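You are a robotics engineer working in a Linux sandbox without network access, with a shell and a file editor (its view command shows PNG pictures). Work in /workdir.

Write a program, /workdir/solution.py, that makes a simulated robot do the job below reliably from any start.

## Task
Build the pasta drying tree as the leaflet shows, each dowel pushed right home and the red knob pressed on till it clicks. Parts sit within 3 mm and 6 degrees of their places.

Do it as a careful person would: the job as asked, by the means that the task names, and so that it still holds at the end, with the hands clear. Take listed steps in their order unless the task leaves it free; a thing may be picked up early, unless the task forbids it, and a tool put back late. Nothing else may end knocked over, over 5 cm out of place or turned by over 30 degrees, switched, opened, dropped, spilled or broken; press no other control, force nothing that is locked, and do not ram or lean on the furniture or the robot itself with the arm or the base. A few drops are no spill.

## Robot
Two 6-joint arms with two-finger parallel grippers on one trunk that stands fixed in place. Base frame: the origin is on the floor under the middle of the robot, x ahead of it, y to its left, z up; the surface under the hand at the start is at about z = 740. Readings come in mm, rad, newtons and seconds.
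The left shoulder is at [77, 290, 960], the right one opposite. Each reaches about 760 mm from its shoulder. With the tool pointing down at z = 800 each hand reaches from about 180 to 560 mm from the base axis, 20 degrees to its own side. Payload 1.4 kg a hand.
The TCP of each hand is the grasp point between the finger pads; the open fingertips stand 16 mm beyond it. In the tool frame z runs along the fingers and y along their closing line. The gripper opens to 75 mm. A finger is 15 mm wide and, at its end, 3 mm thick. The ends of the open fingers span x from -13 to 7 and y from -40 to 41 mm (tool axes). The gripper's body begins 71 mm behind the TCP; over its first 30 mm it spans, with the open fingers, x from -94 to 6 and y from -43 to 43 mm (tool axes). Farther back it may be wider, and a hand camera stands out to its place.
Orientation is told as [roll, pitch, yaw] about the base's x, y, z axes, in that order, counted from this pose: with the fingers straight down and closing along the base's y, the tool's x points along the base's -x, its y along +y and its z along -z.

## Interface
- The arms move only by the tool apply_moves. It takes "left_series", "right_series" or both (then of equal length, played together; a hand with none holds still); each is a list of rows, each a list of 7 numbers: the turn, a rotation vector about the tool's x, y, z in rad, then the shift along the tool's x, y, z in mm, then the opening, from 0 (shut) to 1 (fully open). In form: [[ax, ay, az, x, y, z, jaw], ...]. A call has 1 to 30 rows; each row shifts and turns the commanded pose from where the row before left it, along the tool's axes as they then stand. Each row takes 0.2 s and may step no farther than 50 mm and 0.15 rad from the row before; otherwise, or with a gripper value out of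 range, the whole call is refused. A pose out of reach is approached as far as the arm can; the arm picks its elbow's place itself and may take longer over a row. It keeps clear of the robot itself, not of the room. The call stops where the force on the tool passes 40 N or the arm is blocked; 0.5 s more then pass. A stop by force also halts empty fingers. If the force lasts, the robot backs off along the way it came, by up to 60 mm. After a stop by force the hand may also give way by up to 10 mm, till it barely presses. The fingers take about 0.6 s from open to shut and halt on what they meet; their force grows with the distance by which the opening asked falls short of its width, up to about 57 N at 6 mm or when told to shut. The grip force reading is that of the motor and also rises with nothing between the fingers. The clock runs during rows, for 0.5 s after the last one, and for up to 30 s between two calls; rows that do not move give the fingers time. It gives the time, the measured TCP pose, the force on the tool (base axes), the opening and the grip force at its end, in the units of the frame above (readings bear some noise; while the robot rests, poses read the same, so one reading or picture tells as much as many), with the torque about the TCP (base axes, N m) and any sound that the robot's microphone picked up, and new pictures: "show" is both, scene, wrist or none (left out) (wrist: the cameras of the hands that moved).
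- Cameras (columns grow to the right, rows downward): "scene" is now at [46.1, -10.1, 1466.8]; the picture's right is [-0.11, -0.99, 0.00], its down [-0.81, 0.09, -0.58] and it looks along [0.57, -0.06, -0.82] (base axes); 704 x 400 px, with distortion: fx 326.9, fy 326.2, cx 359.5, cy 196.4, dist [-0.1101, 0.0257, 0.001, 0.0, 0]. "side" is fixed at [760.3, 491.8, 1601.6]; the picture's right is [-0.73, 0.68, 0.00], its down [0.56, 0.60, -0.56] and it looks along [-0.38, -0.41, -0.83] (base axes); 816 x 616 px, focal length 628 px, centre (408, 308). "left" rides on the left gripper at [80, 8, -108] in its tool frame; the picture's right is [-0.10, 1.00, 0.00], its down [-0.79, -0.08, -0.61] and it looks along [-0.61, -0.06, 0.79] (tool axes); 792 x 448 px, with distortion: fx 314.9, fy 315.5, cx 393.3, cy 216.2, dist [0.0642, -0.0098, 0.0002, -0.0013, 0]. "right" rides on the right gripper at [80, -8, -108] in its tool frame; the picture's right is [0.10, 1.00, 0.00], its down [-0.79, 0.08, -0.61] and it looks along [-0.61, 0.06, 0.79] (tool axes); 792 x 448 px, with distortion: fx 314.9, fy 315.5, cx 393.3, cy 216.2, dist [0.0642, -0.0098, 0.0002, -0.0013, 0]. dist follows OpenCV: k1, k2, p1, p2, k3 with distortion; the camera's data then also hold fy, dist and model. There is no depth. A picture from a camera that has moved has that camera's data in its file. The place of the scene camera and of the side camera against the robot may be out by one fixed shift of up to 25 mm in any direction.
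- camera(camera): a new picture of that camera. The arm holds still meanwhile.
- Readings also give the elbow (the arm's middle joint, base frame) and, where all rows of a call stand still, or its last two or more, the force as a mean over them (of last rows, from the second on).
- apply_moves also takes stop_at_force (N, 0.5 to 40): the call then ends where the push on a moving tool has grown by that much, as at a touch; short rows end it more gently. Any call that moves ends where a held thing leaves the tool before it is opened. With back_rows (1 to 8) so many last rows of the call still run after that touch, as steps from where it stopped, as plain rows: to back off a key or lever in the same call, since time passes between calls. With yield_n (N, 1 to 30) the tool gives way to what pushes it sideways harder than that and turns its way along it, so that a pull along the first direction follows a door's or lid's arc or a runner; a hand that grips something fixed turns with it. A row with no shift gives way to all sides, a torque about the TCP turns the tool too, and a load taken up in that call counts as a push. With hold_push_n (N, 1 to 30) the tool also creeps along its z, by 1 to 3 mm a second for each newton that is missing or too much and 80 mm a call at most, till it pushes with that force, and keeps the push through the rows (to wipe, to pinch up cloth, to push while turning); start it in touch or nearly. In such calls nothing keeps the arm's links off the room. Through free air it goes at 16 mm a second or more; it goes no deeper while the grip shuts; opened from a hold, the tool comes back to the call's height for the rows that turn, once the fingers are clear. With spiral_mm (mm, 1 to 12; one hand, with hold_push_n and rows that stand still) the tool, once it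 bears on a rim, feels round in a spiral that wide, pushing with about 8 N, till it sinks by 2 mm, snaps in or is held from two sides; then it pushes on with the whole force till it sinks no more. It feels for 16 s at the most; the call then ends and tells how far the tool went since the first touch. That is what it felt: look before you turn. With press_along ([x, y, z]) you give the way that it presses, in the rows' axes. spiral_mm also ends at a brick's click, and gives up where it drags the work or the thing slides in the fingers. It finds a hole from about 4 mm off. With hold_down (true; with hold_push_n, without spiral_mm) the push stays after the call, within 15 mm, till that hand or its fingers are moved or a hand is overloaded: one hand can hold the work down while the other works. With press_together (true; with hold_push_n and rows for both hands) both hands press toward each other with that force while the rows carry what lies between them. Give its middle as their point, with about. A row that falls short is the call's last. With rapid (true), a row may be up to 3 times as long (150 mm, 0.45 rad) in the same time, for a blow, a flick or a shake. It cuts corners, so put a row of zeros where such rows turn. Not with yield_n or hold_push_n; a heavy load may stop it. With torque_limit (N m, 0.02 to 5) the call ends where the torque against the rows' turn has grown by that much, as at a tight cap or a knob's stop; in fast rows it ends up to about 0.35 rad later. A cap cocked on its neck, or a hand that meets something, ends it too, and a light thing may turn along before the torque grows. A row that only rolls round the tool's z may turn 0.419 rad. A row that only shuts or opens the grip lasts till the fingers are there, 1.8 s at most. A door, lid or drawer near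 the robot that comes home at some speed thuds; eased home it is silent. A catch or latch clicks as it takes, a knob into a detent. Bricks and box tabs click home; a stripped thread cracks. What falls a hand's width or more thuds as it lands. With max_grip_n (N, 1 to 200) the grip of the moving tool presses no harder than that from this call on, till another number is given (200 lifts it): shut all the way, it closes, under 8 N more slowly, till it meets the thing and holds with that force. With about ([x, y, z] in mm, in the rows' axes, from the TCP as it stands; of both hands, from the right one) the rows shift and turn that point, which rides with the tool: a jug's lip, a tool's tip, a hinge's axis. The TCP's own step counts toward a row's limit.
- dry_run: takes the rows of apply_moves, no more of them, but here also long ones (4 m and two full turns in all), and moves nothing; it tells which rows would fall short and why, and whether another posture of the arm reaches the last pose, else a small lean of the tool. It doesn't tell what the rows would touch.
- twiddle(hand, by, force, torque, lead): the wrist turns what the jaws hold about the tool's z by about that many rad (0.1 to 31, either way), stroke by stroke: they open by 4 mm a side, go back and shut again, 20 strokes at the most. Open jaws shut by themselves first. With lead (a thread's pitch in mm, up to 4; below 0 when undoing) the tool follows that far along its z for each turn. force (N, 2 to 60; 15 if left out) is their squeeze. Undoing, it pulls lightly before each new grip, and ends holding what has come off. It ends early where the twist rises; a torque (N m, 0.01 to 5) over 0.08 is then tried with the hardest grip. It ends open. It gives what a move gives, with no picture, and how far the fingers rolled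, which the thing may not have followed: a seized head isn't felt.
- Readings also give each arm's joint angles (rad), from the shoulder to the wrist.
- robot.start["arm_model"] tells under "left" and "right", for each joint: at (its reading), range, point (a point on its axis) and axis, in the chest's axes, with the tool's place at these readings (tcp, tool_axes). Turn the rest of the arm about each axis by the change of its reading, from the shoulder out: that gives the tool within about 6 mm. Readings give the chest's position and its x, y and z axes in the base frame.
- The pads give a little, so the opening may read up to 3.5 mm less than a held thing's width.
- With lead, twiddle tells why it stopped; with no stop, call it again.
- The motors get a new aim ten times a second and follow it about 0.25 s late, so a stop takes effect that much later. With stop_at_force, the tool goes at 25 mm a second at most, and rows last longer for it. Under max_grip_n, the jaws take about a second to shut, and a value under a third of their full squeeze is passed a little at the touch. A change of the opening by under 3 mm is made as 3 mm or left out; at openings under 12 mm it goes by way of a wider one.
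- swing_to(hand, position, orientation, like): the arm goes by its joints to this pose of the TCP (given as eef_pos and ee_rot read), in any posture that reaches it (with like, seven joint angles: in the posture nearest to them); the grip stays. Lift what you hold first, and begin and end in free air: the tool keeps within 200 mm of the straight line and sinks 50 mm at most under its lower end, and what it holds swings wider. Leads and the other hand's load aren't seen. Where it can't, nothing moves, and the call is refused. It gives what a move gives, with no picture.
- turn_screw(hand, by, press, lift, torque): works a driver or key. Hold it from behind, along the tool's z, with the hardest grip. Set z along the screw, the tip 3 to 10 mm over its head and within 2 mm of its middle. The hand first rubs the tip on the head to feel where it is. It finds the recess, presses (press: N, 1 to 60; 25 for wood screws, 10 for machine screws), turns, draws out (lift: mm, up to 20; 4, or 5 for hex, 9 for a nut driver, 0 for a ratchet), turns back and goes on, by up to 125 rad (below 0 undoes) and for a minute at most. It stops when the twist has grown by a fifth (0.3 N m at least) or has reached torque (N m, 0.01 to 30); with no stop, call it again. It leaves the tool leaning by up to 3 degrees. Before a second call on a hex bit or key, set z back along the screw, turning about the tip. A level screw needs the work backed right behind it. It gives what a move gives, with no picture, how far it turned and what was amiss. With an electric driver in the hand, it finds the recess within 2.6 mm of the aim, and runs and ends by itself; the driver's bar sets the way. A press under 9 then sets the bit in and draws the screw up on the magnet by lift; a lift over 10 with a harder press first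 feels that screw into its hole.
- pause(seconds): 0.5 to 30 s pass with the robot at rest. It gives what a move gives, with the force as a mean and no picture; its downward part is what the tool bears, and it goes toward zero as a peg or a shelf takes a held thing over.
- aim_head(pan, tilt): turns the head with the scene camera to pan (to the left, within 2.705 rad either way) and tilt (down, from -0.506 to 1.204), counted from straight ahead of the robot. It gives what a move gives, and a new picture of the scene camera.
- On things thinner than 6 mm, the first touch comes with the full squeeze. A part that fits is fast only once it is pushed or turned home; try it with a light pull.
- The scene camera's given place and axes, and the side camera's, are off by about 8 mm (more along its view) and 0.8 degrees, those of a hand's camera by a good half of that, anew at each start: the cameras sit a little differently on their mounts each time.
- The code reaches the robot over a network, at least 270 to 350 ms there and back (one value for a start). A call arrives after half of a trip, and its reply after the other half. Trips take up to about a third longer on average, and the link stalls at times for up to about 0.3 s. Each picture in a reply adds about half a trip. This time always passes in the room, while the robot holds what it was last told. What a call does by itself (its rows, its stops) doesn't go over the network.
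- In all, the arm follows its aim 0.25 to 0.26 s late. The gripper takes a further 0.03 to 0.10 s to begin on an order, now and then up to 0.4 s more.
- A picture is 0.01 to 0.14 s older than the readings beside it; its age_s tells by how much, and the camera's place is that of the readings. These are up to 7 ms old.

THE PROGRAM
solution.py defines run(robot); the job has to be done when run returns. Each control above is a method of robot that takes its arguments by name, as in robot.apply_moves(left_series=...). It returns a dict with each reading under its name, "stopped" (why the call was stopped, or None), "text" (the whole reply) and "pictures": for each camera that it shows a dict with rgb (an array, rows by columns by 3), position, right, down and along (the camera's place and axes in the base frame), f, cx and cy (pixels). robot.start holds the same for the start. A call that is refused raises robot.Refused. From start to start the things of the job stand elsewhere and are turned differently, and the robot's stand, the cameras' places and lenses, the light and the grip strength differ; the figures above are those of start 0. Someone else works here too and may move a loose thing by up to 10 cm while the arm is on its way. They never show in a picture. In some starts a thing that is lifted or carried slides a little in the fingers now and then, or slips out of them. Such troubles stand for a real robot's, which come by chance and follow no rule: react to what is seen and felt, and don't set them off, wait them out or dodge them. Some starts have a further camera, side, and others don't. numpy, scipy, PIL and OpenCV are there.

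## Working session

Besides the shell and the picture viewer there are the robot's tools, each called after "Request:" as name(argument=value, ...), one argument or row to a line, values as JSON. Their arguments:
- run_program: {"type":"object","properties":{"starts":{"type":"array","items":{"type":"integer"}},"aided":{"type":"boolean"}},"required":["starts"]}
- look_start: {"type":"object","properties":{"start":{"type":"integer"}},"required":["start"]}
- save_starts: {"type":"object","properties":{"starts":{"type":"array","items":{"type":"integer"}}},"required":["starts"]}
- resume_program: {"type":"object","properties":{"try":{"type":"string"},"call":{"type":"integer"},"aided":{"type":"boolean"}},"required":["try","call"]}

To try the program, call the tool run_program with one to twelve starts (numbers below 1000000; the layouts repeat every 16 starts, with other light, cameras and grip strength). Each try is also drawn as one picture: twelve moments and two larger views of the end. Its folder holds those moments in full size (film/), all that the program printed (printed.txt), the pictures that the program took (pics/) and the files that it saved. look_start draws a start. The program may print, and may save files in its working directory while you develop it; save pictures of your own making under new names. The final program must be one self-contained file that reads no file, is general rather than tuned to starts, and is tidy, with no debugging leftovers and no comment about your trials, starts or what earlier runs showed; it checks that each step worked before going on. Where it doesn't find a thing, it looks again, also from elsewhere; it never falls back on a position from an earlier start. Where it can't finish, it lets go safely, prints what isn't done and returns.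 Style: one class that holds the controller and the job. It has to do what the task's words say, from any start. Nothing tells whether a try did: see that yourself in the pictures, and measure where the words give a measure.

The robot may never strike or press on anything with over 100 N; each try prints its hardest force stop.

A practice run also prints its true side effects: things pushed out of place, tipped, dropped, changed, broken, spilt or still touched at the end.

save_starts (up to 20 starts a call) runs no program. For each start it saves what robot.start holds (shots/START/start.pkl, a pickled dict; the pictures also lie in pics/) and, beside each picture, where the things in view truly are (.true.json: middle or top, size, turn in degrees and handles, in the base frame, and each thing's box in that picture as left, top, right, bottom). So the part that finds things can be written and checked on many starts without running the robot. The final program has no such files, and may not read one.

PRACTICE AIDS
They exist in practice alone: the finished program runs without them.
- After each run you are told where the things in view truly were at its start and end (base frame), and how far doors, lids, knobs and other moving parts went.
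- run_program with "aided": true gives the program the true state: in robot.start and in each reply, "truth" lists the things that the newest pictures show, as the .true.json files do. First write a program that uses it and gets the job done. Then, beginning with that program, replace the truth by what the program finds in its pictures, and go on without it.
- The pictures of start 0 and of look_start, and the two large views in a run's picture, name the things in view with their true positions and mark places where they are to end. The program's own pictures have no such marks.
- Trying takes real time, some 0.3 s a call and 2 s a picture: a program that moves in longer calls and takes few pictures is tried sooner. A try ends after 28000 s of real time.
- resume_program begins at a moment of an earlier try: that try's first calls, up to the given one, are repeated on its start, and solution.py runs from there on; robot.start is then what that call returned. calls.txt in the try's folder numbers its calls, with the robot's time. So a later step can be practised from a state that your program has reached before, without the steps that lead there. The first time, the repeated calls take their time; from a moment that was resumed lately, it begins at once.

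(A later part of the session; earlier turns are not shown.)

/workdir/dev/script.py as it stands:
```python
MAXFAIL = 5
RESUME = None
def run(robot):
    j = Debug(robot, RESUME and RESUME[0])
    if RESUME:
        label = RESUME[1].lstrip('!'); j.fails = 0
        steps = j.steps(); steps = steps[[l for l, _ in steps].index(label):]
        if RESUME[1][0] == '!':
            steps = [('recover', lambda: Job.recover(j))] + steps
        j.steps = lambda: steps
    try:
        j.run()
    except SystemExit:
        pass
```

```bash
cd /workdir/dev && ls && wc -l src/* && cat src/55_survey*
```

```text
armdraw.py
base.py
build.sh
cal3.py
data
debug.py
dims.py
dropshow.py
droptest.py
dry.py
dry2.py
dry3.py
dry4.py
dry5.py
dry6.py
ed.py
entries.py
entries2.py
fake.py
fake2.py
fake3.py
fake_lying.py
fin.py
fingerfit.py
fingerfit2.py
first.py
fitlib.py
fk.sh
forces.py
hist.py
hook.py
kin.py
knobfit.py
knobtest.py
last.sh
lay.py
main.py
mem.py
mem2.py
mon.sh
mon.txt
mont.py
mounts.pkl
multi.py
off.py
pair.py
replay.py
rs.sh
script.py
script_dowel.py
script_drop.py
script_drop2.py
script_drop3.py
script_mount.py
script_push.py
script_run.py
slid.py
slid1.py
slid2.py
solution_v5.py
solution_v8.py
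src
src_v1
src_v2
src_v3
src_v4
src_v5
src_v6a
src_v6b
src_v6c
src_v6d
src_v7
src_v8
src_v9a
survey_test.py
t.py
t2.py
t3.py
t4.py
t5.py
t6.py
verd.py
verd2.py
vis.py
zoom.py
   110 src/10_geometry.py
   100 src/20_robot.py
   259 src/30_shapes.py
   163 src/40_pictures.py
   334 src/50_filter.py
   246 src/55_survey.py
   229 src/60_motion.py
   131 src/70_steps.py
   244 src/75_carry.py
   203 src/80_join.py
   124 src/85_job.py
     3 src/90_run.py
  2146 total
    # ------------------------------------------------------------------------------------------ finding things

    def find_table(self, view):
        """Finds the table top by its colour, and the leaflet as the large grey patch that stands on it."""
        x, y = np.meshgrid(np.arange(100, 1100, 10.0), np.arange(-900, 900, 10.0), indexing='ij')
        cells = np.stack([x, y, np.full(x.shape, TABLE)], -1)
        points = carry(inverse(self.pose('scene')), cells)
        colour = np.log(sample(cv2.blur(view.image, (3, 3)), project(view, points)) + 5)
        hue = colour - colour.mean(-1, keepdims=True)
        usual = np.median(hue[(x > 300) & (x < 600) & (y > -400) & (y < 200)], 0)
        alike = length(hue - usual) < max(0.08, 0.55 * length(usual))
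        self.table = ConvexHull(cells[patches(alike & in_picture(view, points), 0.04)][:, :2]).equations
        patch = cells[patches(~alike & (hue[..., 0] - hue[..., 2] < 0.35) & (self.inside_table(cells) > 0) & (x > 400))]
        if len(patch) > 60:
            angles = np.arange(-45, 46, 2) * DEGREE
            depths = patch[:, :2] @ np.array([np.cos(angles), np.sin(angles)])
            fronts = depths < np.percentile(depths, 2, axis=0) + 15
            best = np.argmax(fronts.sum(0))
            self.spot('leaflet', frame(patch[fronts[:, best]].mean(0)) @ spin(Z, angles[best]) @ shift(x=-10), view)

    def inside_table(self, points):
        """How far points lie inside the table's edge."""
        return -(points[..., :2] @ self.table[:, :2].T + self.table[:, 2]).max(-1)

    def on_table(self, points):
        """Whether points may lie on the table, whose near edge the robot's plate hides from the head."""
        return np.maximum(self.inside_table(points), self.inside_table(points + 50 * X)) > -15

    def search(self, view, tone, thing, way, fallen=False):
        """Tries a thing in one stance all over the table, a fallen one also on the bars: gives poses and scores, the best first."""
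        eye, middle = self.pose(view.camera), carry(way.pose, thing.middle)
        x, y = np.meshgrid(np.arange(100, 1000, thing.pitch), np.arange(-850, 850, thing.pitch))
        cells = np.stack([x, y, np.full(x.shape, TABLE)], -1)
        for name in [name for name in BARS if fallen and name in self.things()]:
            apart = np.abs(carry(inverse(self.pose(name)), cells))
            cells[np.all(apart[..., :2] < KINDS[name].boxes[0][1][:2], -1), 2] = TABLE + BAR_HEIGHT
        points = carry(inverse(eye), cells + middle[2] * Z)
        pixels = project(view, points)
        red, green, blue = np.moveaxis(np.log(sample(cv2.blur(view.image, (3, 3)), pixels) + 5), -1, 0)
        likely = red - green > 0.55 if thing is KNOB else red - blue > 0.2
        leaflet = [blocker for name, blocker in self.blockers(view.camera).items() if name == 'leaflet']
        shown = visible(view, points.reshape(-1, 3), leaflet).reshape(likely.shape)
        free = np.isfinite(sample(tone, pixels)) | (cells[..., 2] > TABLE)
        tall = middle[2] > BAR_HEIGHT
        if tall:
            free |= self.clearance(np.pad(cells, ((0, 0), (0, 0), (0, 1)))[..., None, :] + (0, 0, 10, 0), self.layout()) > 15
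        spots = cells[likely & shown & free & self.on_table(cells)]
        rate = partial(ridge if thing is DOWEL else relief, view, tone) if fallen or tall else partial(contrast, tone)
        turned = spin(Z, way.turns) @ shift(*-middle[:2]) @ way.pose
        found = [scan(view, eye, rate, thing, turned, spots[first:first + 500]) for first in range(0, len(spots), 500)]
        poses, scores = (np.concatenate(part) for part in zip((frame()[None], [-1]), *found))
        order = np.argsort(-scores)
        return poses[order], scores[order]

    def has_fallen(self, name):
        return name in self.left_at and (name in self.dropped or name in self.seats)

    def touches(self, name, pose):
        return self.clearance(place_balls(pose, KINDS[name].balls), self.layout(name)) < 6

    def imagine(self, name, pose, view):
        """How well a part near this pose would fit a picture, from 0 to 2. The guess is tried on a copy of the filter."""
        guess = copy(self)
        for field in ('values', 'parents', 'slots', 'covariance', 'lost', 'unchecked'):
            setattr(guess, field, copy(getattr(self, field)))
        guess.lost.update(other for other in self.loose() if other == LOOKALIKES.get(name) and length((self.pose(other) - pose)[:3, 3]) < 20)
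        guess.spot(name, pose, view)
        sights = guess.sights([view], [name])
        guess.fit(sights)
        return guess.merit(sights) + guess.judge(sights).get(name, 0)

    def places(self, view, tone, name):
        """Where a picture may show a lost part, in the ways in which it may rest: ratings and poses."""
        thing, found, fallen = KINDS[name], [], self.has_fallen(name)
        for way in STANCES[name][:1 if 'rack' in self.lost else None]:
            poses, scores = self.search(view, tone, thing, way, fallen)
            middles = carry(poses, thing.middle)
            if fallen:
                scores -= (length(poses[:, :3, 3] - self.left_at[name]) / 1000) ** 2
            for _ in range(1 if fallen or way is not STANCES[name][0] else 4):
                best, score = np.argmax(scores), scores.max()
                pose = poses[best]
                if self.parents.get('cross') == name:
                    turn = heading(pose[:3, 0]) - heading(self.pose(name)[:3, 0])
                    pose = pose @ spin(Z, wrapped(turn, np.pi / 2) - turn)
                if score > (0.5 if name == 'knob' and not fallen else 0.3) and (not way.propped or self.touches(name, pose)):
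                    found += [(2 * score + self.imagine(name, each, view) - 0.3 * self.refutations(name, each), each)
                              for each in pose @ way.alike]
                scores[length(middles - middles[best]) < 35] = -1
            if not fallen and any(rating > 2.6 for rating, _ in found):
                break
        return found

    def refutations(self, name, pose):
        """How often a close look has shown that a part does not lie like this."""
        return sum(length(pose[:3, 2] - bad[:3, 2]) < 0.5 and length(carry(pose - bad, KINDS[name].middle)) < 60
                   for other, bad in self.refuted if other == name)

    def assign(self, view, names):
        """Enters lost parts that look alike at the places that suit them best, taken together."""
        tone, choices = self.unexplained(view), []
        if 'rack' not in self.lost:
            blank(view, self.pose(view.camera), tone, RACK, self.pose('rack'))
        options = [[(name, *place) for place in self.places(view, tone, name)] + [None] for name in names]
        for choice in ([entry for entry in choice if entry] for choice in product(*options)):
            balls = [place_balls(pose, KINDS[name].balls) for name, _, pose in choice]
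            if len(balls) < 2 or gap_to_balls(*balls) > -12:
                choices.append((sum(rating - 1.2 for _, rating, _ in choice), choice))
        if hasattr(self, 'verbose'): self.verbose(options)
        for name, _, pose in max(choices, key=lambda choice: choice[0])[1]:
            self.spot(name, pose, view)

    def spot(self, name, pose, view):
        """Enters a thing at a pose from a picture, so that it shares that camera's error. A fallen one may lean on another."""
        thing, eye = KINDS[name], self.pose(view.camera)
        doubt = level_spread(pose, 8, (20, 20, 12 if name in POSTS and stands(pose) else 3))
        ray = unit(carry(inverse(pose), eye[:3, 3]) - thing.middle)
        doubt[:3, :3] += np.outer(ray, ray) * 300 ** 2
        self.put(name, view.camera, inverse(eye) @ pose, doubt)
        self.hang(name, None)
        self.lost.discard(name)
        self.unchecked.add(name)
        if name in DOWELS and not self.racked(pose):
            self.rest(name, self.draped(name), 8)
        else:
            leans = (self.has_fallen(name) or name in POSTS and not stands(pose)) and self.touches(name, pose)
            self.rest(name, self.pose(name), (3 if name in DOWELS else 15) if leans else 0.2)

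    def rest(self, name, pose, doubt):
        """Tells the filter that a thing lies as high and as level as at this pose."""
        self.pin(name, None, pose, level_spread(pose, (1e3, 1e3, doubt), (doubt / 2, doubt / 2, 1e3)))

    def draped(self, name):
        """The pose in which a dowel would come to rest on what lies beneath it."""
        pose, heights = self.pose(name), TABLE + np.arange(70, 4, -1)
        turns = spin(unit(np.cross(Z, pose[:3, 2])), np.arcsin(pose[2, 2]) + np.arange(-24, 25) * DEGREE)
        poses = shift(*carry(pose, DOWEL.middle)[:2], heights)[:, None] @ turns @ frame(axes=pose[:3, :3]) @ frame(-DOWEL.middle)
        balls = place_balls(poses, np.array([(0, 0, z, 4.9) for z in np.arange(2, DOWEL_LENGTH, 4)]))
        beneath = {other: shift(z=-NOTCHES * (other == 'rack')) @ place for other, place in self.layout(name).items()
                   if place[2, 3] < TABLE + 80 and other not in POSTS}
        gaps = [(balls[..., 2] - balls[..., 3]).min(-1) - TABLE, *gaps_to_things(balls, beneath)]
        falls = np.cumprod(np.min(gaps, 0) > 0, 0).sum(0)
        return poses[falls.max() - 1, round(np.flatnonzero(falls == falls.max()).mean())]

    def bed(self, name):
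        """Tells the filter what a fallen part lies on: the table, unless it was seen to lie on something else."""
        pose = self.pose(name)
        height = carry(pose, KINDS[name].fine.points)[:, 2].min() - TABLE
        if name in DOWELS and not self.racked(pose):
            pose = self.draped(name)
            self.rest(name, pose, 0.3 if carry(pose, DOWEL.middle)[2] < TABLE + 5.5 else 3)
        elif height < 10 and name not in DOWELS:
            self.loosen(name, spread(abs(height), 0))
            self.rest(name, shift(z=-height) @ pose, 0.3)

    def jog(self, name, shift_doubt, turn_doubt):
        """Allows for a thing's having slid on the table."""
        self.loosen(name, level_spread(self.pose(name), (shift_doubt, shift_doubt, 0), (0, 0, turn_doubt)))

    def refit(self, name, views):
        """Looks for a held part that may have slid between the pads, from several first guesses. Gives its support."""
        sights, values, covariance, fits = self.sights(views, [name]), self.values, self.covariance, []
        if not sights:
            return 1.0
        lengthwise = spread(np.where(KINDS[name].boxes[0][1] > 40, 6, 0.3), 0.3)
        turns = [0] if name == 'knob' else np.arange(-18, 19, 6) * DEGREE
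        for turn, slack in [(0, 0)] + [(turn, 1) for turn in turns]:
            self.values, self.covariance = {**values, name: spin(Y, turn) @ values[name]}, covariance.copy()
            turned = adjoint(inverse(self.values[name]))
            for doubt in (turned @ spread((6, 0.5, 6), (1, 4, 1)) @ turned.T, lengthwise) if slack else [0]:
                self.loosen(name, doubt)
                self.fit(sights)
            merit, support = self.merit(sights), self.judge(sights).get(name, 1)
            fits.append((merit + 0.3 * support - 0.08 * slack, support, self.values, self.covariance))
            if not slack and min(merit, support) > 0.75:
                break
        _, support, *best = max(fits, key=lambda fit: fit[0])
        self.values, self.covariance = best if support > FOUND else (values, covariance)
        return support

    def rattle(self):
        """Allows for the joined parts' having moved within the play of their joints."""
        for name, join in self.placed.items():
            self.loosen(name if self.parents[name] == join.base else join.base, join.wobble ** 2 * spread(0.8, (0.5, 0.5, 1.2)))
            self.pin(name, join.base, self.seats[name], spread(0.35, (0.9, 0.9, 3.0)))

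    def loose(self):
        return [name for name in self.parts() if self.parents[name] is None]

    def strays(self):
        """The parts that may have gone elsewhere: the loose ones, and those that fell over their seats."""
        return [name for name in self.parts() if self.parents[name] is None or name in self.dropped and self.on_seat(name)]

    def missing(self):
        return [name for name in self.lost if KINDS[name].tracked]

    def on_seat(self, name):
        """Whether a part was last known on its seat, but not yet found to be home."""
        return name in self.seats and name not in self.placed and self.parents[name] in KINDS

    def unexplained(self, view):
        """A picture's tone, blanked where it shows things that are accounted for."""
        tone = view.tone.copy()
        for name in KINDS:
            if name in self.parts() or self.on_seat(name) and self.parents[name] in self.parts():
                blank(view, self.pose(view.camera), tone, KINDS[name], self.pose(name))
        return tone

    def pick_out(self, view):
        """Looks in one picture for all the parts that are lost. While the tree is lost, its parts would pass for others."""
        missing = ['foot'] if 'foot' in self.lost and self.parents.get('cross') == 'foot' else self.missing()
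        for group in (BARS, POSTS, ['knob']):
            self.assign(view, [name for name in group if name in missing])
        if 'foot' not in self.lost:
            self.pick_out_dowels(view, [name for name in DOWELS if name in missing])
        for name in [name for name in KINDS if name in missing and name not in self.lost]:
            self.doubt(self.see([view], [name]), [name])
            self.jog(name, 1.5, 0.5)
        if 'rack' in self.lost and not self.lost.intersection(DOWELS):
            poses = np.array([self.origins.get(name, self.pose(name)) for name in DOWELS])
            self.spot('rack', shift(*carry(poses, DOWEL.middle).mean(0)[:2], TABLE) @ spin(Z, heading(poses[0, :3, 2])), view)

    def racked(self, pose):
        """Whether a dowel at this pose lies across both rails of its rest. They all do at the first look."""
        if 'rack' in self.lost:
            return True
        pose = inverse(self.pose('rack')) @ pose
        return abs(pose[0, 2]) > 0.99 and np.all(np.abs(carry(pose, DOWEL.middle)[:2]) < (30, 160))

    def pick_out_dowels(self, view, names):
        """Enters these lost dowels as far as a picture shows them, on their rest or wherever they have fallen."""
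        if not names:
            return
        later = 'rack' not in self.lost
        poses, scores = self.search(view, self.unexplained(view), DOWEL, ON_RACK, later)
        poses = poses[scores > (0.35 if later else 0.45)]
        for name in names:
            if len(poses):
                self.spot(name, poses[0], view)
                apart = np.abs(carry(inverse(poses[0]), carry(poses, DOWEL.middle)) - DOWEL.middle)
                poses = poses[(apart[:, 1] > (12 if later else 25)) | (apart[:, 2] > 150)]

    def doubt(self, seen, names):
        """Gives up those of the named things that were not where they should have shown."""
        self.lost.update(self.unseen(names, seen))
```

```bash
cd /workdir/dev && cat first.py && cat build.sh rs.sh
```

```text
"""first looks, real and synthetic: first.py collect | real | synth N0 N1"""
from replay import *
import os
TRUE = {'pegged foot bar': 'foot', 'cross bar': 'cross', 'plain post': 'plain', 'drilled post': 'drilled', 'top knob': 'knob'}
FIVE=('foot','cross','drilled','plain','knob')
def collect():
    D=pickle.load(open('data/first.pkl','rb')) if os.path.exists('data/first.pkl') else {}
    for r in sorted(glob.glob('/workdir/runs/*')):
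        fs=sorted(glob.glob(r+'/see_00[01]?_1.pkl'))
        if fs and r.split('/')[-1] not in D:
            d=pickle.load(open(fs[0],'rb'))
            if d['truth'] and d['views'][0]['camera']=='scene' and 'foot' in d['state']['lost']: D[r.split('/')[-1]]=d
    pickle.dump(D,open('data/first.pkl','wb')); print(len(D))
def job(d):
    j=Re.__new__(Re); j.left_at,j.dropped,j.refuted,j.origins={},set(),[],{}; j.__dict__.update(pickle.loads(pickle.dumps(d['state']))); j.sup={}; j.first={}; j.final={}
    return j,unpack(d['views'][0])
def true_poses(d):
    from lay import truth
    return {TRUE[t['name']]:shift(*t['centre'][:2],TABLE)@spin(Z,t['yaw']*DEGREE) for t in d['truth'] if t['name'] in TRUE}
def render(view,eye,poses,base,rng,ss=2):
    H,W=view.tone.shape
    u,v=np.meshgrid((np.arange(W*ss)+0.5)/ss-0.5,(np.arange(H*ss)+0.5)/ss-0.5)
    K=np.array([[view.focal[0],0,view.centre[0]],[0,view.focal[1],view.centre[1]],[0,0,1]])
    out=cv2.resize(base,None,fx=ss,fy=ss,interpolation=cv2.INTER_LINEAR); depth=np.full(u.shape,np.inf); shadow=np.zeros(u.shape,np.float32)
    light=unit(np.array([rng.uniform(0.2,1),rng.uniform(-0.7,0.7),1.0])); amb=rng.uniform(0.35,0.55)
    plate=np.zeros(u.shape,bool); paint=[]
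    for name,pose in [*poses.items()]:
        thing=KINDS[name]; px=project(view,carry(inverse(eye)@pose,thing.fine.points))
        lo=np.clip(((px.min(0)-12)*ss).astype(int),0,None); hi=np.clip(((px.max(0)+12)*ss).astype(int),0,None); sl=np.s_[lo[1]:hi[1],lo[0]:hi[0]]
        if not u[sl].size: continue
        n=cv2.undistortPoints(np.stack([u[sl],v[sl]],-1).reshape(-1,1,2),K,view.dist)[:,0]; rays=np.c_[n,np.ones(len(n))]@eye[:3,:3].T
        def cast(solids,pose):
            o=carry(inverse(pose),eye[:3,3]); r=rays@pose[:3,:3]; best=np.full(len(r),np.inf); nor=np.zeros((len(r),3))
            for P in solids:
                s=r@P[:,:3].T; t=-(P[:,:3]@o+P[:,3])/np.where(np.abs(s)<1e-9,1e-9,s)
                tin=np.where(s<0,t,-np.inf); hit=(tin.max(1)<np.where(s>=0,t,np.inf).min(1))&(tin.max(1)<best)
                best[hit]=tin.max(1)[hit]; nor[hit]=P[tin.argmax(1)[hit],:3]
            return best,nor,o+r*np.where(np.isfinite(best),best,0)[:,None]
        t,nor,p=cast(thing.fine.solids,pose); tp=cast(PLATE_SOLIDS,ROBOT_PLATE[0])[0]
        g=eye[:3,3]+rays*((TABLE-eye[2,3])/rays[:,2])[:,None]
        dist=gap_to_box(np.c_[g,np.zeros(len(g))][:,None],pose@thing.boxes[0][0],thing.boxes[0][1])
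        shadow[sl]=np.maximum(shadow[sl],(0.3*np.exp(-np.maximum(dist,0)/12)*~np.isfinite(tp)).reshape(u[sl].shape))
        nw=nor@pose[:3,:3].T; pw=carry(pose,p)
        shade=(amb+(1-amb)*np.clip(nw@light,0,None)/light[2])*np.where(np.abs(nw[:,2])<0.5,0.7+0.3*np.clip((pw[:,2]-TABLE)/60,0,1),1)
        across=p[:,1 if name=='foot' else 0]+p[:,2]*(name in BARS)+p[:,1]*(name in POSTS)
        shade*=1+0.05*np.sin(across*0.6+rng.uniform(0,6))
        if name=='cross': shade*=np.where((np.abs(p[:,0])<12.4)&(np.abs(p[:,1])<8.4),0.5,1)
        if name in POSTS:
            for pit in thing.pits:
                q=carry(inverse(pit),p); shade*=np.where((length(q[:,:2])<(5.5 if pit is not MORTISE else 10))&(np.abs(q[:,2])<1),0.25,1)
        col=view.wood*np.array([0.95,0.42,0.5]) if name=='knob' else view.wood
        rgb=col*shade[:,None]**np.array([1,1.12,1.35])
        hit=((t<tp)&(t<depth[sl].ravel())).reshape(u[sl].shape); depth[sl][hit]=t.reshape(hit.shape)[hit]; paint.append((sl,hit,rgb.reshape(*hit.shape,3)[hit]))
    out*=1-shadow[...,None]
    for sl,hit,rgb in paint: out[sl][hit]=rgb
    im=cv2.resize(out,(W,H),interpolation=cv2.INTER_AREA); m=cv2.resize(np.isfinite(depth).astype(np.float32),(W,H),interpolation=cv2.INTER_AREA)
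    soft=cv2.GaussianBlur(im+rng.normal(0,2.5,im.shape).astype(np.float32),(0,0),rng.uniform(0.8,1.2)); m=cv2.dilate((m>0).astype(np.uint8),np.ones((7,7)))[...,None]
    return np.clip(np.where(m,soft,im),0,255)
def cleared(j,view,T):
    eye=j.pose('scene'); tone=np.zeros(view.tone.shape)
    for n,P in T.items(): blank(view,eye,tone,KINDS[n],P)
    near=cv2.dilate(np.isnan(tone).astype(np.uint8),np.ones((21,21))); r,g,b=np.moveaxis(np.log(view.image+5),-1,0)
    warm=(r-b>0.2)&(near>0); top=warm&(r-g<0.4); view.wood=np.percentile(view.image[top],70,axis=0)
    mask=cv2.dilate(warm.astype(np.uint8),np.ones((9,9)))
    return cv2.inpaint(np.clip(view.image,0,255).astype(np.uint8),mask,6,cv2.INPAINT_TELEA).astype(np.float32)
def scatter(j,d,rng,gap=14):
    lay={}; R=[t for t in d['truth'] if t['name']=='dowel']; c=np.mean([t['centre'] for t in R],0)
    fixed=shift(*c[:2],TABLE)@spin(Z,R[0]['yaw']*DEGREE); x0=max(200,c[0]-170)
    for n in FIVE:
        for _ in range(2000):
            P=shift(rng.uniform(x0,x0+380),rng.uniform(-480,260),TABLE)@spin(Z,rng.uniform(0,7))
            if lay and rng.random()<0.5: P[:2,3]=lay[rng.choice(list(lay))][:2,3]+rng.normal(0,110,2)
            b=place_balls(P,KINDS[n].balls)
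            if j.clearance(b,{**lay,**j.layout()})>gap and gap_to_box(b,fixed,np.array([100,160,60]))>gap and (b[:,0]-b[:,3]).min()>x0-25 and np.abs(b[:,1]+80).max()<470 and b[:,0].max()<x0+520: break
        lay[n]=P
    return lay
def verdict(j,T):
    bad=[]
    for n,P in T.items():
        if n in j.lost: bad.append(n+' lost'); continue
        e=length((carry(j.pose(n),KINDS[n].middle)-carry(P,KINDS[n].middle))[:2])
        if e>38 or not stands(j.pose(n))==stands(P) or n in BARS and abs(wrapped(heading(j.pose(n)[:3,0])-heading(P[:3,0]),np.pi))>0.15: bad.append(f'{n} off {e:.0f}')
    return bad+['dowels lost']*(len(j.lost&set(DOWELS))>1)
def synth(k,D):
    rng=np.random.default_rng(k); key=sorted(D)[k%len(D)]; d=D[key]; j,view=job(d); base=cleared(j,view,true_poses(d)); T=scatter(j,d,rng)
    view.image=render(view,j.pose('scene')@twist(rng.normal(0,1,6)*(3,3,5,.005,.005,.005)),T,base,rng).astype(np.float32)
    red,_,blue=np.moveaxis(np.log(view.image+15),-1,0); view.tone=red-blue+0.5*np.minimum(blue,4.3)
    return key,j,view,T
def trial(label,j,view,T):
    t=time.time(); j.log=[]
    def verbose(options):
        for opt in options:
            for o in opt[:-1]:
                n,r,P=o; at=[m for m in T if length((P-T[m])[:2,3])<30]; j.log.append(f"{n}@{at[0] if at else '-'}={r:.2f}")
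    j.verbose=verbose; j.pick_out(view); bad=verdict(j,T); bad+=['\n      '+' '.join(j.log)]*bool(bad or os.environ.get('V'))
    if os.environ.get('V') and len(bad)==1: print(label,bad[0][6:]); return
    print('BAD' if bad else 'ok ',label,' '.join(f'{n}={100*j.sup.get(n,-1):.0f}' for n in FIVE),f'{time.time()-t:.0f}s',*bad,flush=True)
if __name__=='__main__':
    if sys.argv[1]=='collect': collect(); sys.exit()
    D=pickle.load(open('data/first.pkl','rb'))
    if sys.argv[1]=='real':
        for key,d in list(D.items())[int(sys.argv[2])::2]: trial(key,*job(d),true_poses(d))
    if sys.argv[1]=='synth':
        for k in range(*map(int,sys.argv[2:5])):
            key,j,view,T=synth(k,D); trial(f'{k} {key}',j,view,T)
    if sys.argv[1]=='show':
        ims=[]
        for k in sys.argv[2:]:
            key,j,view,T=(k,*job(D[k]),true_poses(D[k])) if k in D else synth(int(k),D)
            trial(k,j,view,T); j.final={n:x for n,x in j.final.items() if n not in j.lost}; ims.append(draw(j,[view],3)[0][330:1110,420:1820])
        show(ims,2 if len(ims)>1 else 1)
#!/bin/bash
# build.sh [debug]
cd /workdir/dev
cat src/[1-8]*.py > main.py
if [ "$1" = debug ]; then (cat main.py; grep -v '^exec(open' debug.py; cat script.py) > ../solution.py; else cat main.py src/9*.py > ../solution.py; fi
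#!/bin/bash
# rs.sh RUN CALL LABEL : build for resuming; without arguments a whole run
cd /workdir/dev; cp ${S:-script_run}.py script.py
[ -n "$1" ] && sed -i "s|^RESUME = None|RESUME = ('$1/state_$(printf %04d $2).pkl', '$3')|" script.py
./build.sh debug
```

```bash
cd /workdir/dev && export OMP_NUM_THREADS=1 && ./build.sh && cp solution_v8.py ../solution.py && (python3 first.py real 0 > /tmp/r0.txt 2>&1 & python3 first.py real 1 > /tmp/r1.txt 2>&1; wait) ; cat /tmp/r0.txt /tmp/r1.txt
```

```text
ok  040_start0 foot=99 cross=97 drilled=77 plain=92 knob=95 12s
ok  040_start10 foot=100 cross=86 drilled=98 plain=90 knob=94 12s
BAD 040_start111 foot=100 cross=96 drilled=56 plain=90 knob=-100 10s knob lost 
      foot@cross=2.75 foot@-=3.44 foot@-=3.18 foot@-=2.04 cross@-=3.32 cross@cross=3.33 cross@-=2.64 cross@foot=3.00 plain@plain=3.37 plain@-=2.78 plain@knob=2.25 plain@drilled=2.30 drilled@drilled=2.75 drilled@plain=1.76 drilled@-=2.13 drilled@-=2.19
ok  040_start13 foot=100 cross=95 drilled=63 plain=99 knob=100 9s
ok  040_start5 foot=94 cross=89 drilled=93 plain=95 knob=95 10s
ok  040_start7 foot=98 cross=100 drilled=100 plain=93 knob=95 8s
ok  041_start0 foot=97 cross=97 drilled=78 plain=88 knob=95 9s
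ok  041_start10 foot=100 cross=86 drilled=98 plain=90 knob=98 12s
ok  041_start12 foot=97 cross=100 drilled=98 plain=97 knob=97 10s
ok  041_start2 foot=81 cross=82 drilled=87 plain=97 knob=100 9s
BAD 041_start4 foot=100 cross=17 drilled=69 plain=95 knob=95 11s cross lost 
      foot@cross=2.61 foot@foot=3.38 foot@cross=2.42 foot@-=2.53 cross@foot=3.25 cross@cross=3.02 cross@-=2.82 cross@-=3.08 plain@-=2.45 plain@plain=3.27 plain@-=2.29 plain@drilled=2.79 drilled@drilled=3.00 drilled@-=2.67 drilled@plain=1.65 drilled@-=1.81 knob@knob=3.49
ok  041_start7 foot=99 cross=100 drilled=95 plain=88 knob=98 10s
ok  042_start0 foot=99 cross=100 drilled=78 plain=90 knob=94 12s
ok  042_start10 foot=94 cross=86 drilled=98 plain=88 knob=97 12s
ok  042_start13 foot=100 cross=91 drilled=67 plain=92 knob=100 9s
ok  042_start3 foot=100 cross=44 drilled=84 plain=88 knob=100 13s
ok  042_start5 foot=96 cross=86 drilled=93 plain=99 knob=91 10s
ok  042_start7 foot=100 cross=100 drilled=90 plain=95 knob=95 10s
ok  048_start50 foot=97 cross=84 drilled=95 plain=100 knob=100 10s
ok  048_start58 foot=100 cross=89 drilled=96 plain=89 knob=100 12s
ok  040_start1 foot=89 cross=85 drilled=89 plain=90 knob=88 10s
ok  040_start11 foot=100 cross=92 drilled=87 plain=87 knob=91 12s
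ok  040_start12 foot=97 cross=99 drilled=94 plain=89 knob=100 10s
ok  040_start2 foot=84 cross=81 drilled=88 plain=97 knob=100 9s
ok  040_start6 foot=91 cross=94 drilled=88 plain=98 knob=82 13s
ok  040_start8 foot=97 cross=96 drilled=86 plain=85 knob=91 8s
ok  041_start1 foot=86 cross=86 drilled=86 plain=92 knob=98 8s
ok  041_start11 foot=98 cross=90 drilled=85 plain=85 knob=91 12s
ok  041_start13 foot=96 cross=91 drilled=67 plain=97 knob=100 9s
BAD 041_start3 foot=93 cross=42 drilled=86 plain=91 knob=100 13s cross lost 
      foot@foot=3.52 foot@cross=2.71 foot@-=3.27 foot@-=2.34 cross@cross=2.87 cross@foot=3.37 cross@-=3.06 cross@-=2.48 plain@-=2.92 plain@plain=3.33 plain@drilled=2.98 plain@-=2.77 drilled@drilled=3.40 drilled@-=2.81 drilled@drilled=2.77 drilled@plain=1.61 knob@knob=3.71
ok  041_start5 foot=93 cross=87 drilled=91 plain=92 knob=96 10s
ok  041_start8 foot=90 cross=97 drilled=84 plain=87 knob=88 11s
ok  042_start1 foot=88 cross=86 drilled=89 plain=89 knob=92 10s
ok  042_start11 foot=100 cross=91 drilled=85 plain=94 knob=95 12s
ok  042_start2 foot=77 cross=82 drilled=87 plain=97 knob=100 10s
ok  042_start4 foot=100 cross=74 drilled=64 plain=91 knob=90 11s
ok  042_start6 foot=93 cross=95 drilled=88 plain=99 knob=90 14s
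ok  042_start8 foot=90 cross=99 drilled=84 plain=88 knob=88 12s
ok  048_start51 foot=94 cross=64 drilled=82 plain=92 knob=100 13s
ok  048_start82 foot=97 cross=90 drilled=98 plain=99 knob=100 10s
```

```bash
cd /workdir/dev && cat src/70_steps.py src/85_job.py
```

```text
    # ------------------------------------------------------------------------------------------ getting ready

    def get_ready(self):
        """Parks the hands, measures where their cameras sit, and finds the table."""
        for hand in HANDS:
            views = [view_of(hand, self.robot.start['pictures'][hand])]
            self.travel(hand, joints_at(hand, shift(z=20) @ glide(self.pose(f'{hand} hand'), PARK[hand], [0.5])[0]))
            views.append(self.photo(hand))
            self.park(hand)
            self.find_mount(hand, views + [self.photo(hand)])
        self.find_table(self.overview(0.0))
        self.survey()

    def overview(self, pan):
        view = view_of('scene', self.robot.aim_head(pan=pan, tilt=1.0)['pictures']['scene'])
        self.values['neck'] = view.given
        return view

    def survey(self):
        """Looks over the table till every part is found: from the head, then from the hands. What is nowhere else is on its seat."""
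        for hand in HANDS:
            self.park(hand)
        spots = np.column_stack(mesh(np.arange(140, 700, 20), np.arange(-600, 601, 20), [TABLE + 10]))
        spots = spots[self.on_table(spots)]
        for pan in (0.0, -0.35, 0.35):
            view = self.overview(pan)
            self.doubt(self.see([view]), self.strays())
            self.pick_out(view)
            spots = self.blind_spots(view, spots)
            if not self.missing():
                break
        if pan:
            self.overview(0.0)
        for _ in range(3):
            hand = self.missing() and self.scout(self.free_hands(), spots, self.chances(spots))
            if hand:
                spots = self.look_out(hand, spots)
        for hand, point in LOOKOUTS:
            if self.missing() and hand not in self.taken and self.watch(hand, np.array(point), 380, 0.3, KINDS):
                spots = self.look_out(hand, spots)
        self.lost -= set(filter(self.on_seat, self.lost))

    def blind_spots(self, view, spots):
        """Those of the spots that a picture does not show."""
        return spots[~visible(view, carry(inverse(self.pose(view.camera)), spots), self.blockers(view.camera).values())]

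    def chances(self, spots):
        """How likely each spot is to hide a missing part: the more so, the nearer it is to where that was last."""
        ways = [length((spots - self.pose(name)[:3, 3])[:, :2]) for name in self.missing() if name in self.values]
        return 0.01 + sum(np.exp(-(way / 130) ** 2) for way in ways)

    def look_out(self, hand, spots):
        """Looks for the missing parts with a hand's camera, and parks the hand. Gives the spots that stay unseen."""
        view = self.photo(hand)
        self.see([view])
        self.pick_out(view)
        spots = self.blind_spots(view, spots)
        self.park(hand)
        return spots

    def glance(self):
        """Looks whether a loose part has been moved meanwhile, and if so, where to."""
        self.doubt(self.see([self.photo('scene')]), self.loose())
        if self.missing():
            self.survey()

    def free_hands(self):
        return [hand for hand in HANDS if hand not in self.taken]

    def inspect(self, name):
        """Takes a close look at a thing with a hand's camera."""
        middle, through = carry(self.pose(name), KINDS[name].middle), [*self.riders(name), *self.dropped]
        nearby = middle + np.column_stack(mesh((-20, 0, 20), (-20, 0, 20), [0]))
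        for hand in sorted(self.free_hands(), key=lambda hand: length(middle - SHOULDER[hand])):
            if length(self.pose(f'{OTHER[hand]} hand')[:3, 3] - middle) < 350:
                self.park(OTHER[hand])
            if self.watch(hand, middle + 0.5 * (middle[2] - TABLE) * Z, 240, 0.45, through) or self.scout([hand], nearby, 1, through):
                view = self.photo(hand)
                self.jog(name, 4, 2)
                seen = self.see([view])
                if (name in POSTS or self.has_fallen(name)) and seen.get(name, 0) > FOUND:
                    self.find_turn(name, view)
                    self.bed(name)
                    seen = self.see([view], [name])
                if name in seen and not self.unseen([name], seen):
                    self.unchecked.discard(name)
                    return
        self.lost.add(name)
        self.refuted.append((name, self.pose(name)))
        raise RuntimeError(f'the {KINDS[name].label} is not where it was')

    def make_sure(self, name):
        """Sees to it that the place of a thing is known from close by."""
        if name not in self.things():
            self.survey()
        if name not in self.things():
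            raise RuntimeError(f'the {KINDS[name].label} is nowhere to be seen')
        if name in self.unchecked:
            self.inspect(name)

    def unseen(self, names, seen):
        """Those of the named things that did not show. The parts of the tree are judged as one."""
        tree = {name: seen[name] for name in ('foot', *self.placed) if name in seen}
        return [name for name in names if (np.mean([*tree.values()]) if name in tree else seen.get(name, 1)) <= FOUND]

    def follow(self, names, *cameras):
        """Looks, allowing for the named things' having slid a little. Gives those of them that are not to be found."""
        views = [self.photo(camera) for camera in cameras]
        carried = [name for name in names if self.parents[name] not in (None, *KINDS) and self.riders(name) == [name]]
        seen = self.see(views, [part for part in self.parts() if part not in carried])
        for name in [name for name in names if seen.get(name, 1) <= FOUND]:
            root = [node for node in self.lineage(name) if node in KINDS][-1]
            if self.on_seat(name):
                self.loosen(name, spread((0.3, 0.3, 8), 2))
            if self.parents[root] is None:
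                self.jog(root, 10, 6)
            else:
                self.loosen(root, spread(6, 7))
            before, again = self.pose(root), self.see(views, self.riders(root))
            jump = length((self.pose(root) - before)[:3, 3])
            seen.update({part: support - max(0.2, jump / 60) for part, support in again.items()})
        seen.update({name: self.refit(name, views) for name in carried})
        return self.unseen(names, seen)

    def confirm(self, names, *cameras):
        """Looks, and gives up the step unless the named things are where they were thought to be."""
        missing = self.follow(names, *cameras)
        self.lost.update(name for name in missing if self.parents[name] is None or self.on_seat(name))
        if missing:
            raise RuntimeError(f'the {KINDS[missing[0]].label} is not where it was')

    # ------------------------------------------------------------------------------------------ the steps

    def choose_site(self):
        """Picks where the tree is to stand: handy for both arms, clear of the fixed things, with few parts in the way."""
        self.make_sure('foot')
        sites = np.column_stack(mesh(np.arange(360, 451, 10), np.arange(-140, 11, 10))).astype(float)
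        middles = np.array([[[*site, TABLE, 0]] for site in sites])
        layout = self.layout()
        fixed = {name: pose for name, pose in layout.items() if name in ('rack', 'leaflet', *DOWELS)}
        costs = length((sites - BEST_SITE) / (30, 45)) ** 2 + np.clip(SITE_RADIUS - self.clearance(middles, fixed), 0, None) / 3
        for name, distance in KEEP_OFF.items():
            costs += 0.4 * (length(sites - layout[name][:2, 3]) < distance)
        self.site = sites[np.argmin(costs)]

    def clear_site(self, *but):
        """Moves the loose parts that are in the tree's way or would be out of reach once it stands, and fallen dowels."""
        for name in [name for name in self.loose() if name not in BARS + but]:
            pose = self.pose(name)
            if name in DOWELS and self.racked(pose):
                continue
            near = length(carry(pose, KINDS[name].balls[:, :3])[:, :2] - self.site).min() < KEEP_OFF.get(name, SITE_RADIUS)
            if near or name in self.dropped.intersection(DOWELS) or not self.is_handy(name, pose):
                self.put_aside(name)

    def lay_foot(self):
        """Clears the site and lays the foot bar on it."""
        for name in ('cross', *POSTS, 'knob'):
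            if name not in self.things():
                self.make_sure(name)
        self.choose_site()
        self.clear_site()
        turns = np.arange(0, 360, 10) * DEGREE
        goals = shift(*self.site, TABLE) @ spin(Z, turns)
        if self.clearance(place_balls(goals, FOOT.balls), self.layout('foot')).max() < 20:
            self.put_aside('cross')
        room = self.clearance(place_balls(goals, FOOT.balls), self.layout('foot'))
        costs = np.where(room > 15, np.clip(50 - room, 0, None) / 25 + 0.5 * np.cos(turns - PUSH_HEADING) ** 2, np.inf)
        plan = self.fetch('foot', goals, costs=costs[:, None])
        self.set_down(plan.hand, goals[plan.goal])

    def add_part(self, name):
        if HOLDER in self.taken:
            self.release_tree()
        self.glance()
        self.make_sure('foot')
        if name == 'cross' and name in self.loose() and length(self.pose('foot')[:2, 3] - self.site) > 25:
            self.lay_foot()
        self.clear_site(name)
        costs = 0.0
        if name == 'drilled':
            holes = self.pose('plain') @ JOINS[name].seats @ MOUTHS[0]
            costs = 0.3 * np.abs(wrapped(heading(holes[:, :3, 2]) - PUSH_HEADING))[:, None]
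        self.mount(name, JOINS[name], costs)

    def steps(self):
        steps = [('finding the parts', self.get_ready), ('the foot bar', self.lay_foot)]
        steps += [(f'the {KINDS[name].label}', partial(self.add_part, name)) for name in ('cross', *POSTS)]
        steps += [(f'dowel {hole + 1}', partial(self.add_dowel, hole)) for hole in range(8)]
        return steps + [('the knob', partial(self.add_part, 'knob'))]

    def give_back(self, hand):
        """Lets go of a thing where that is safe: on the table, in its joint, or back where it was taken from."""
        name, join = self.taken[hand].name, self.taken[hand].join
        miss = self.miss(name, join.base, self.seats[name]) if join else np.full(6, np.inf)
        entered = join.depth - miss[2] if length(miss[:2]) < 6 else -np.inf
        if not self.holds(hand):
            self.dropped.add(name)
        if self.parents[name] != f'{hand} hand':
            self.let_go(hand)
        elif self.riders(name) != [name]:
            self.release_tree()
        elif join and (entered > 11 or not self.holds(hand)):
            self.lodge(name, join, join.depth - (entered if self.holds(hand) else 7))
            self.let_go(hand)
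            self.lost.update(self.follow([name], *HANDS))
        elif not self.holds(hand):
            self.hang(name, None)
            self.lost.add(name)
            self.let_go(hand)
        else:
            if entered > -30:
                self.taken[hand].join = None
                self.advance(hand, (entered + 35) * (self.pose(join.base) @ self.seats[name])[:3, 2])
            self.park(OTHER[hand])
            self.set_down(hand, self.taken[hand].origin)

    def recover(self):
        """Frees both hands after a failed step, and looks anew where everything is."""
        self.relax()
        for hand in (PUSHER, HOLDER):
            if hand in self.taken:
                self.give_back(hand)
            self.withdraw(hand)
        self.unchecked.update(self.loose())
        self.survey()
        for name in self.dropped.intersection(self.loose()):
            self.inspect(name)

    def attempt(self, label, step):
        for tried in range(TRIES):
            try:
                if tried:
                    self.recover()
                step()
                return True
            except Exception as trouble:
                print(f'Trouble with {label}: {trouble}')
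        return False

    def finish(self):
        """Leaves the hands empty and clear of the work."""
        if self.taken:
            self.recover()
        for hand in HANDS:
            self.park(hand)

    def run(self):
        steps = self.steps()
        for number, (label, step) in enumerate(steps):
            if not self.attempt(label, step):
                print('Not done: ' + ', '.join(label for label, _ in steps[number:]) + '.')
                break
        self.attempt('clearing the hands', self.finish)
```

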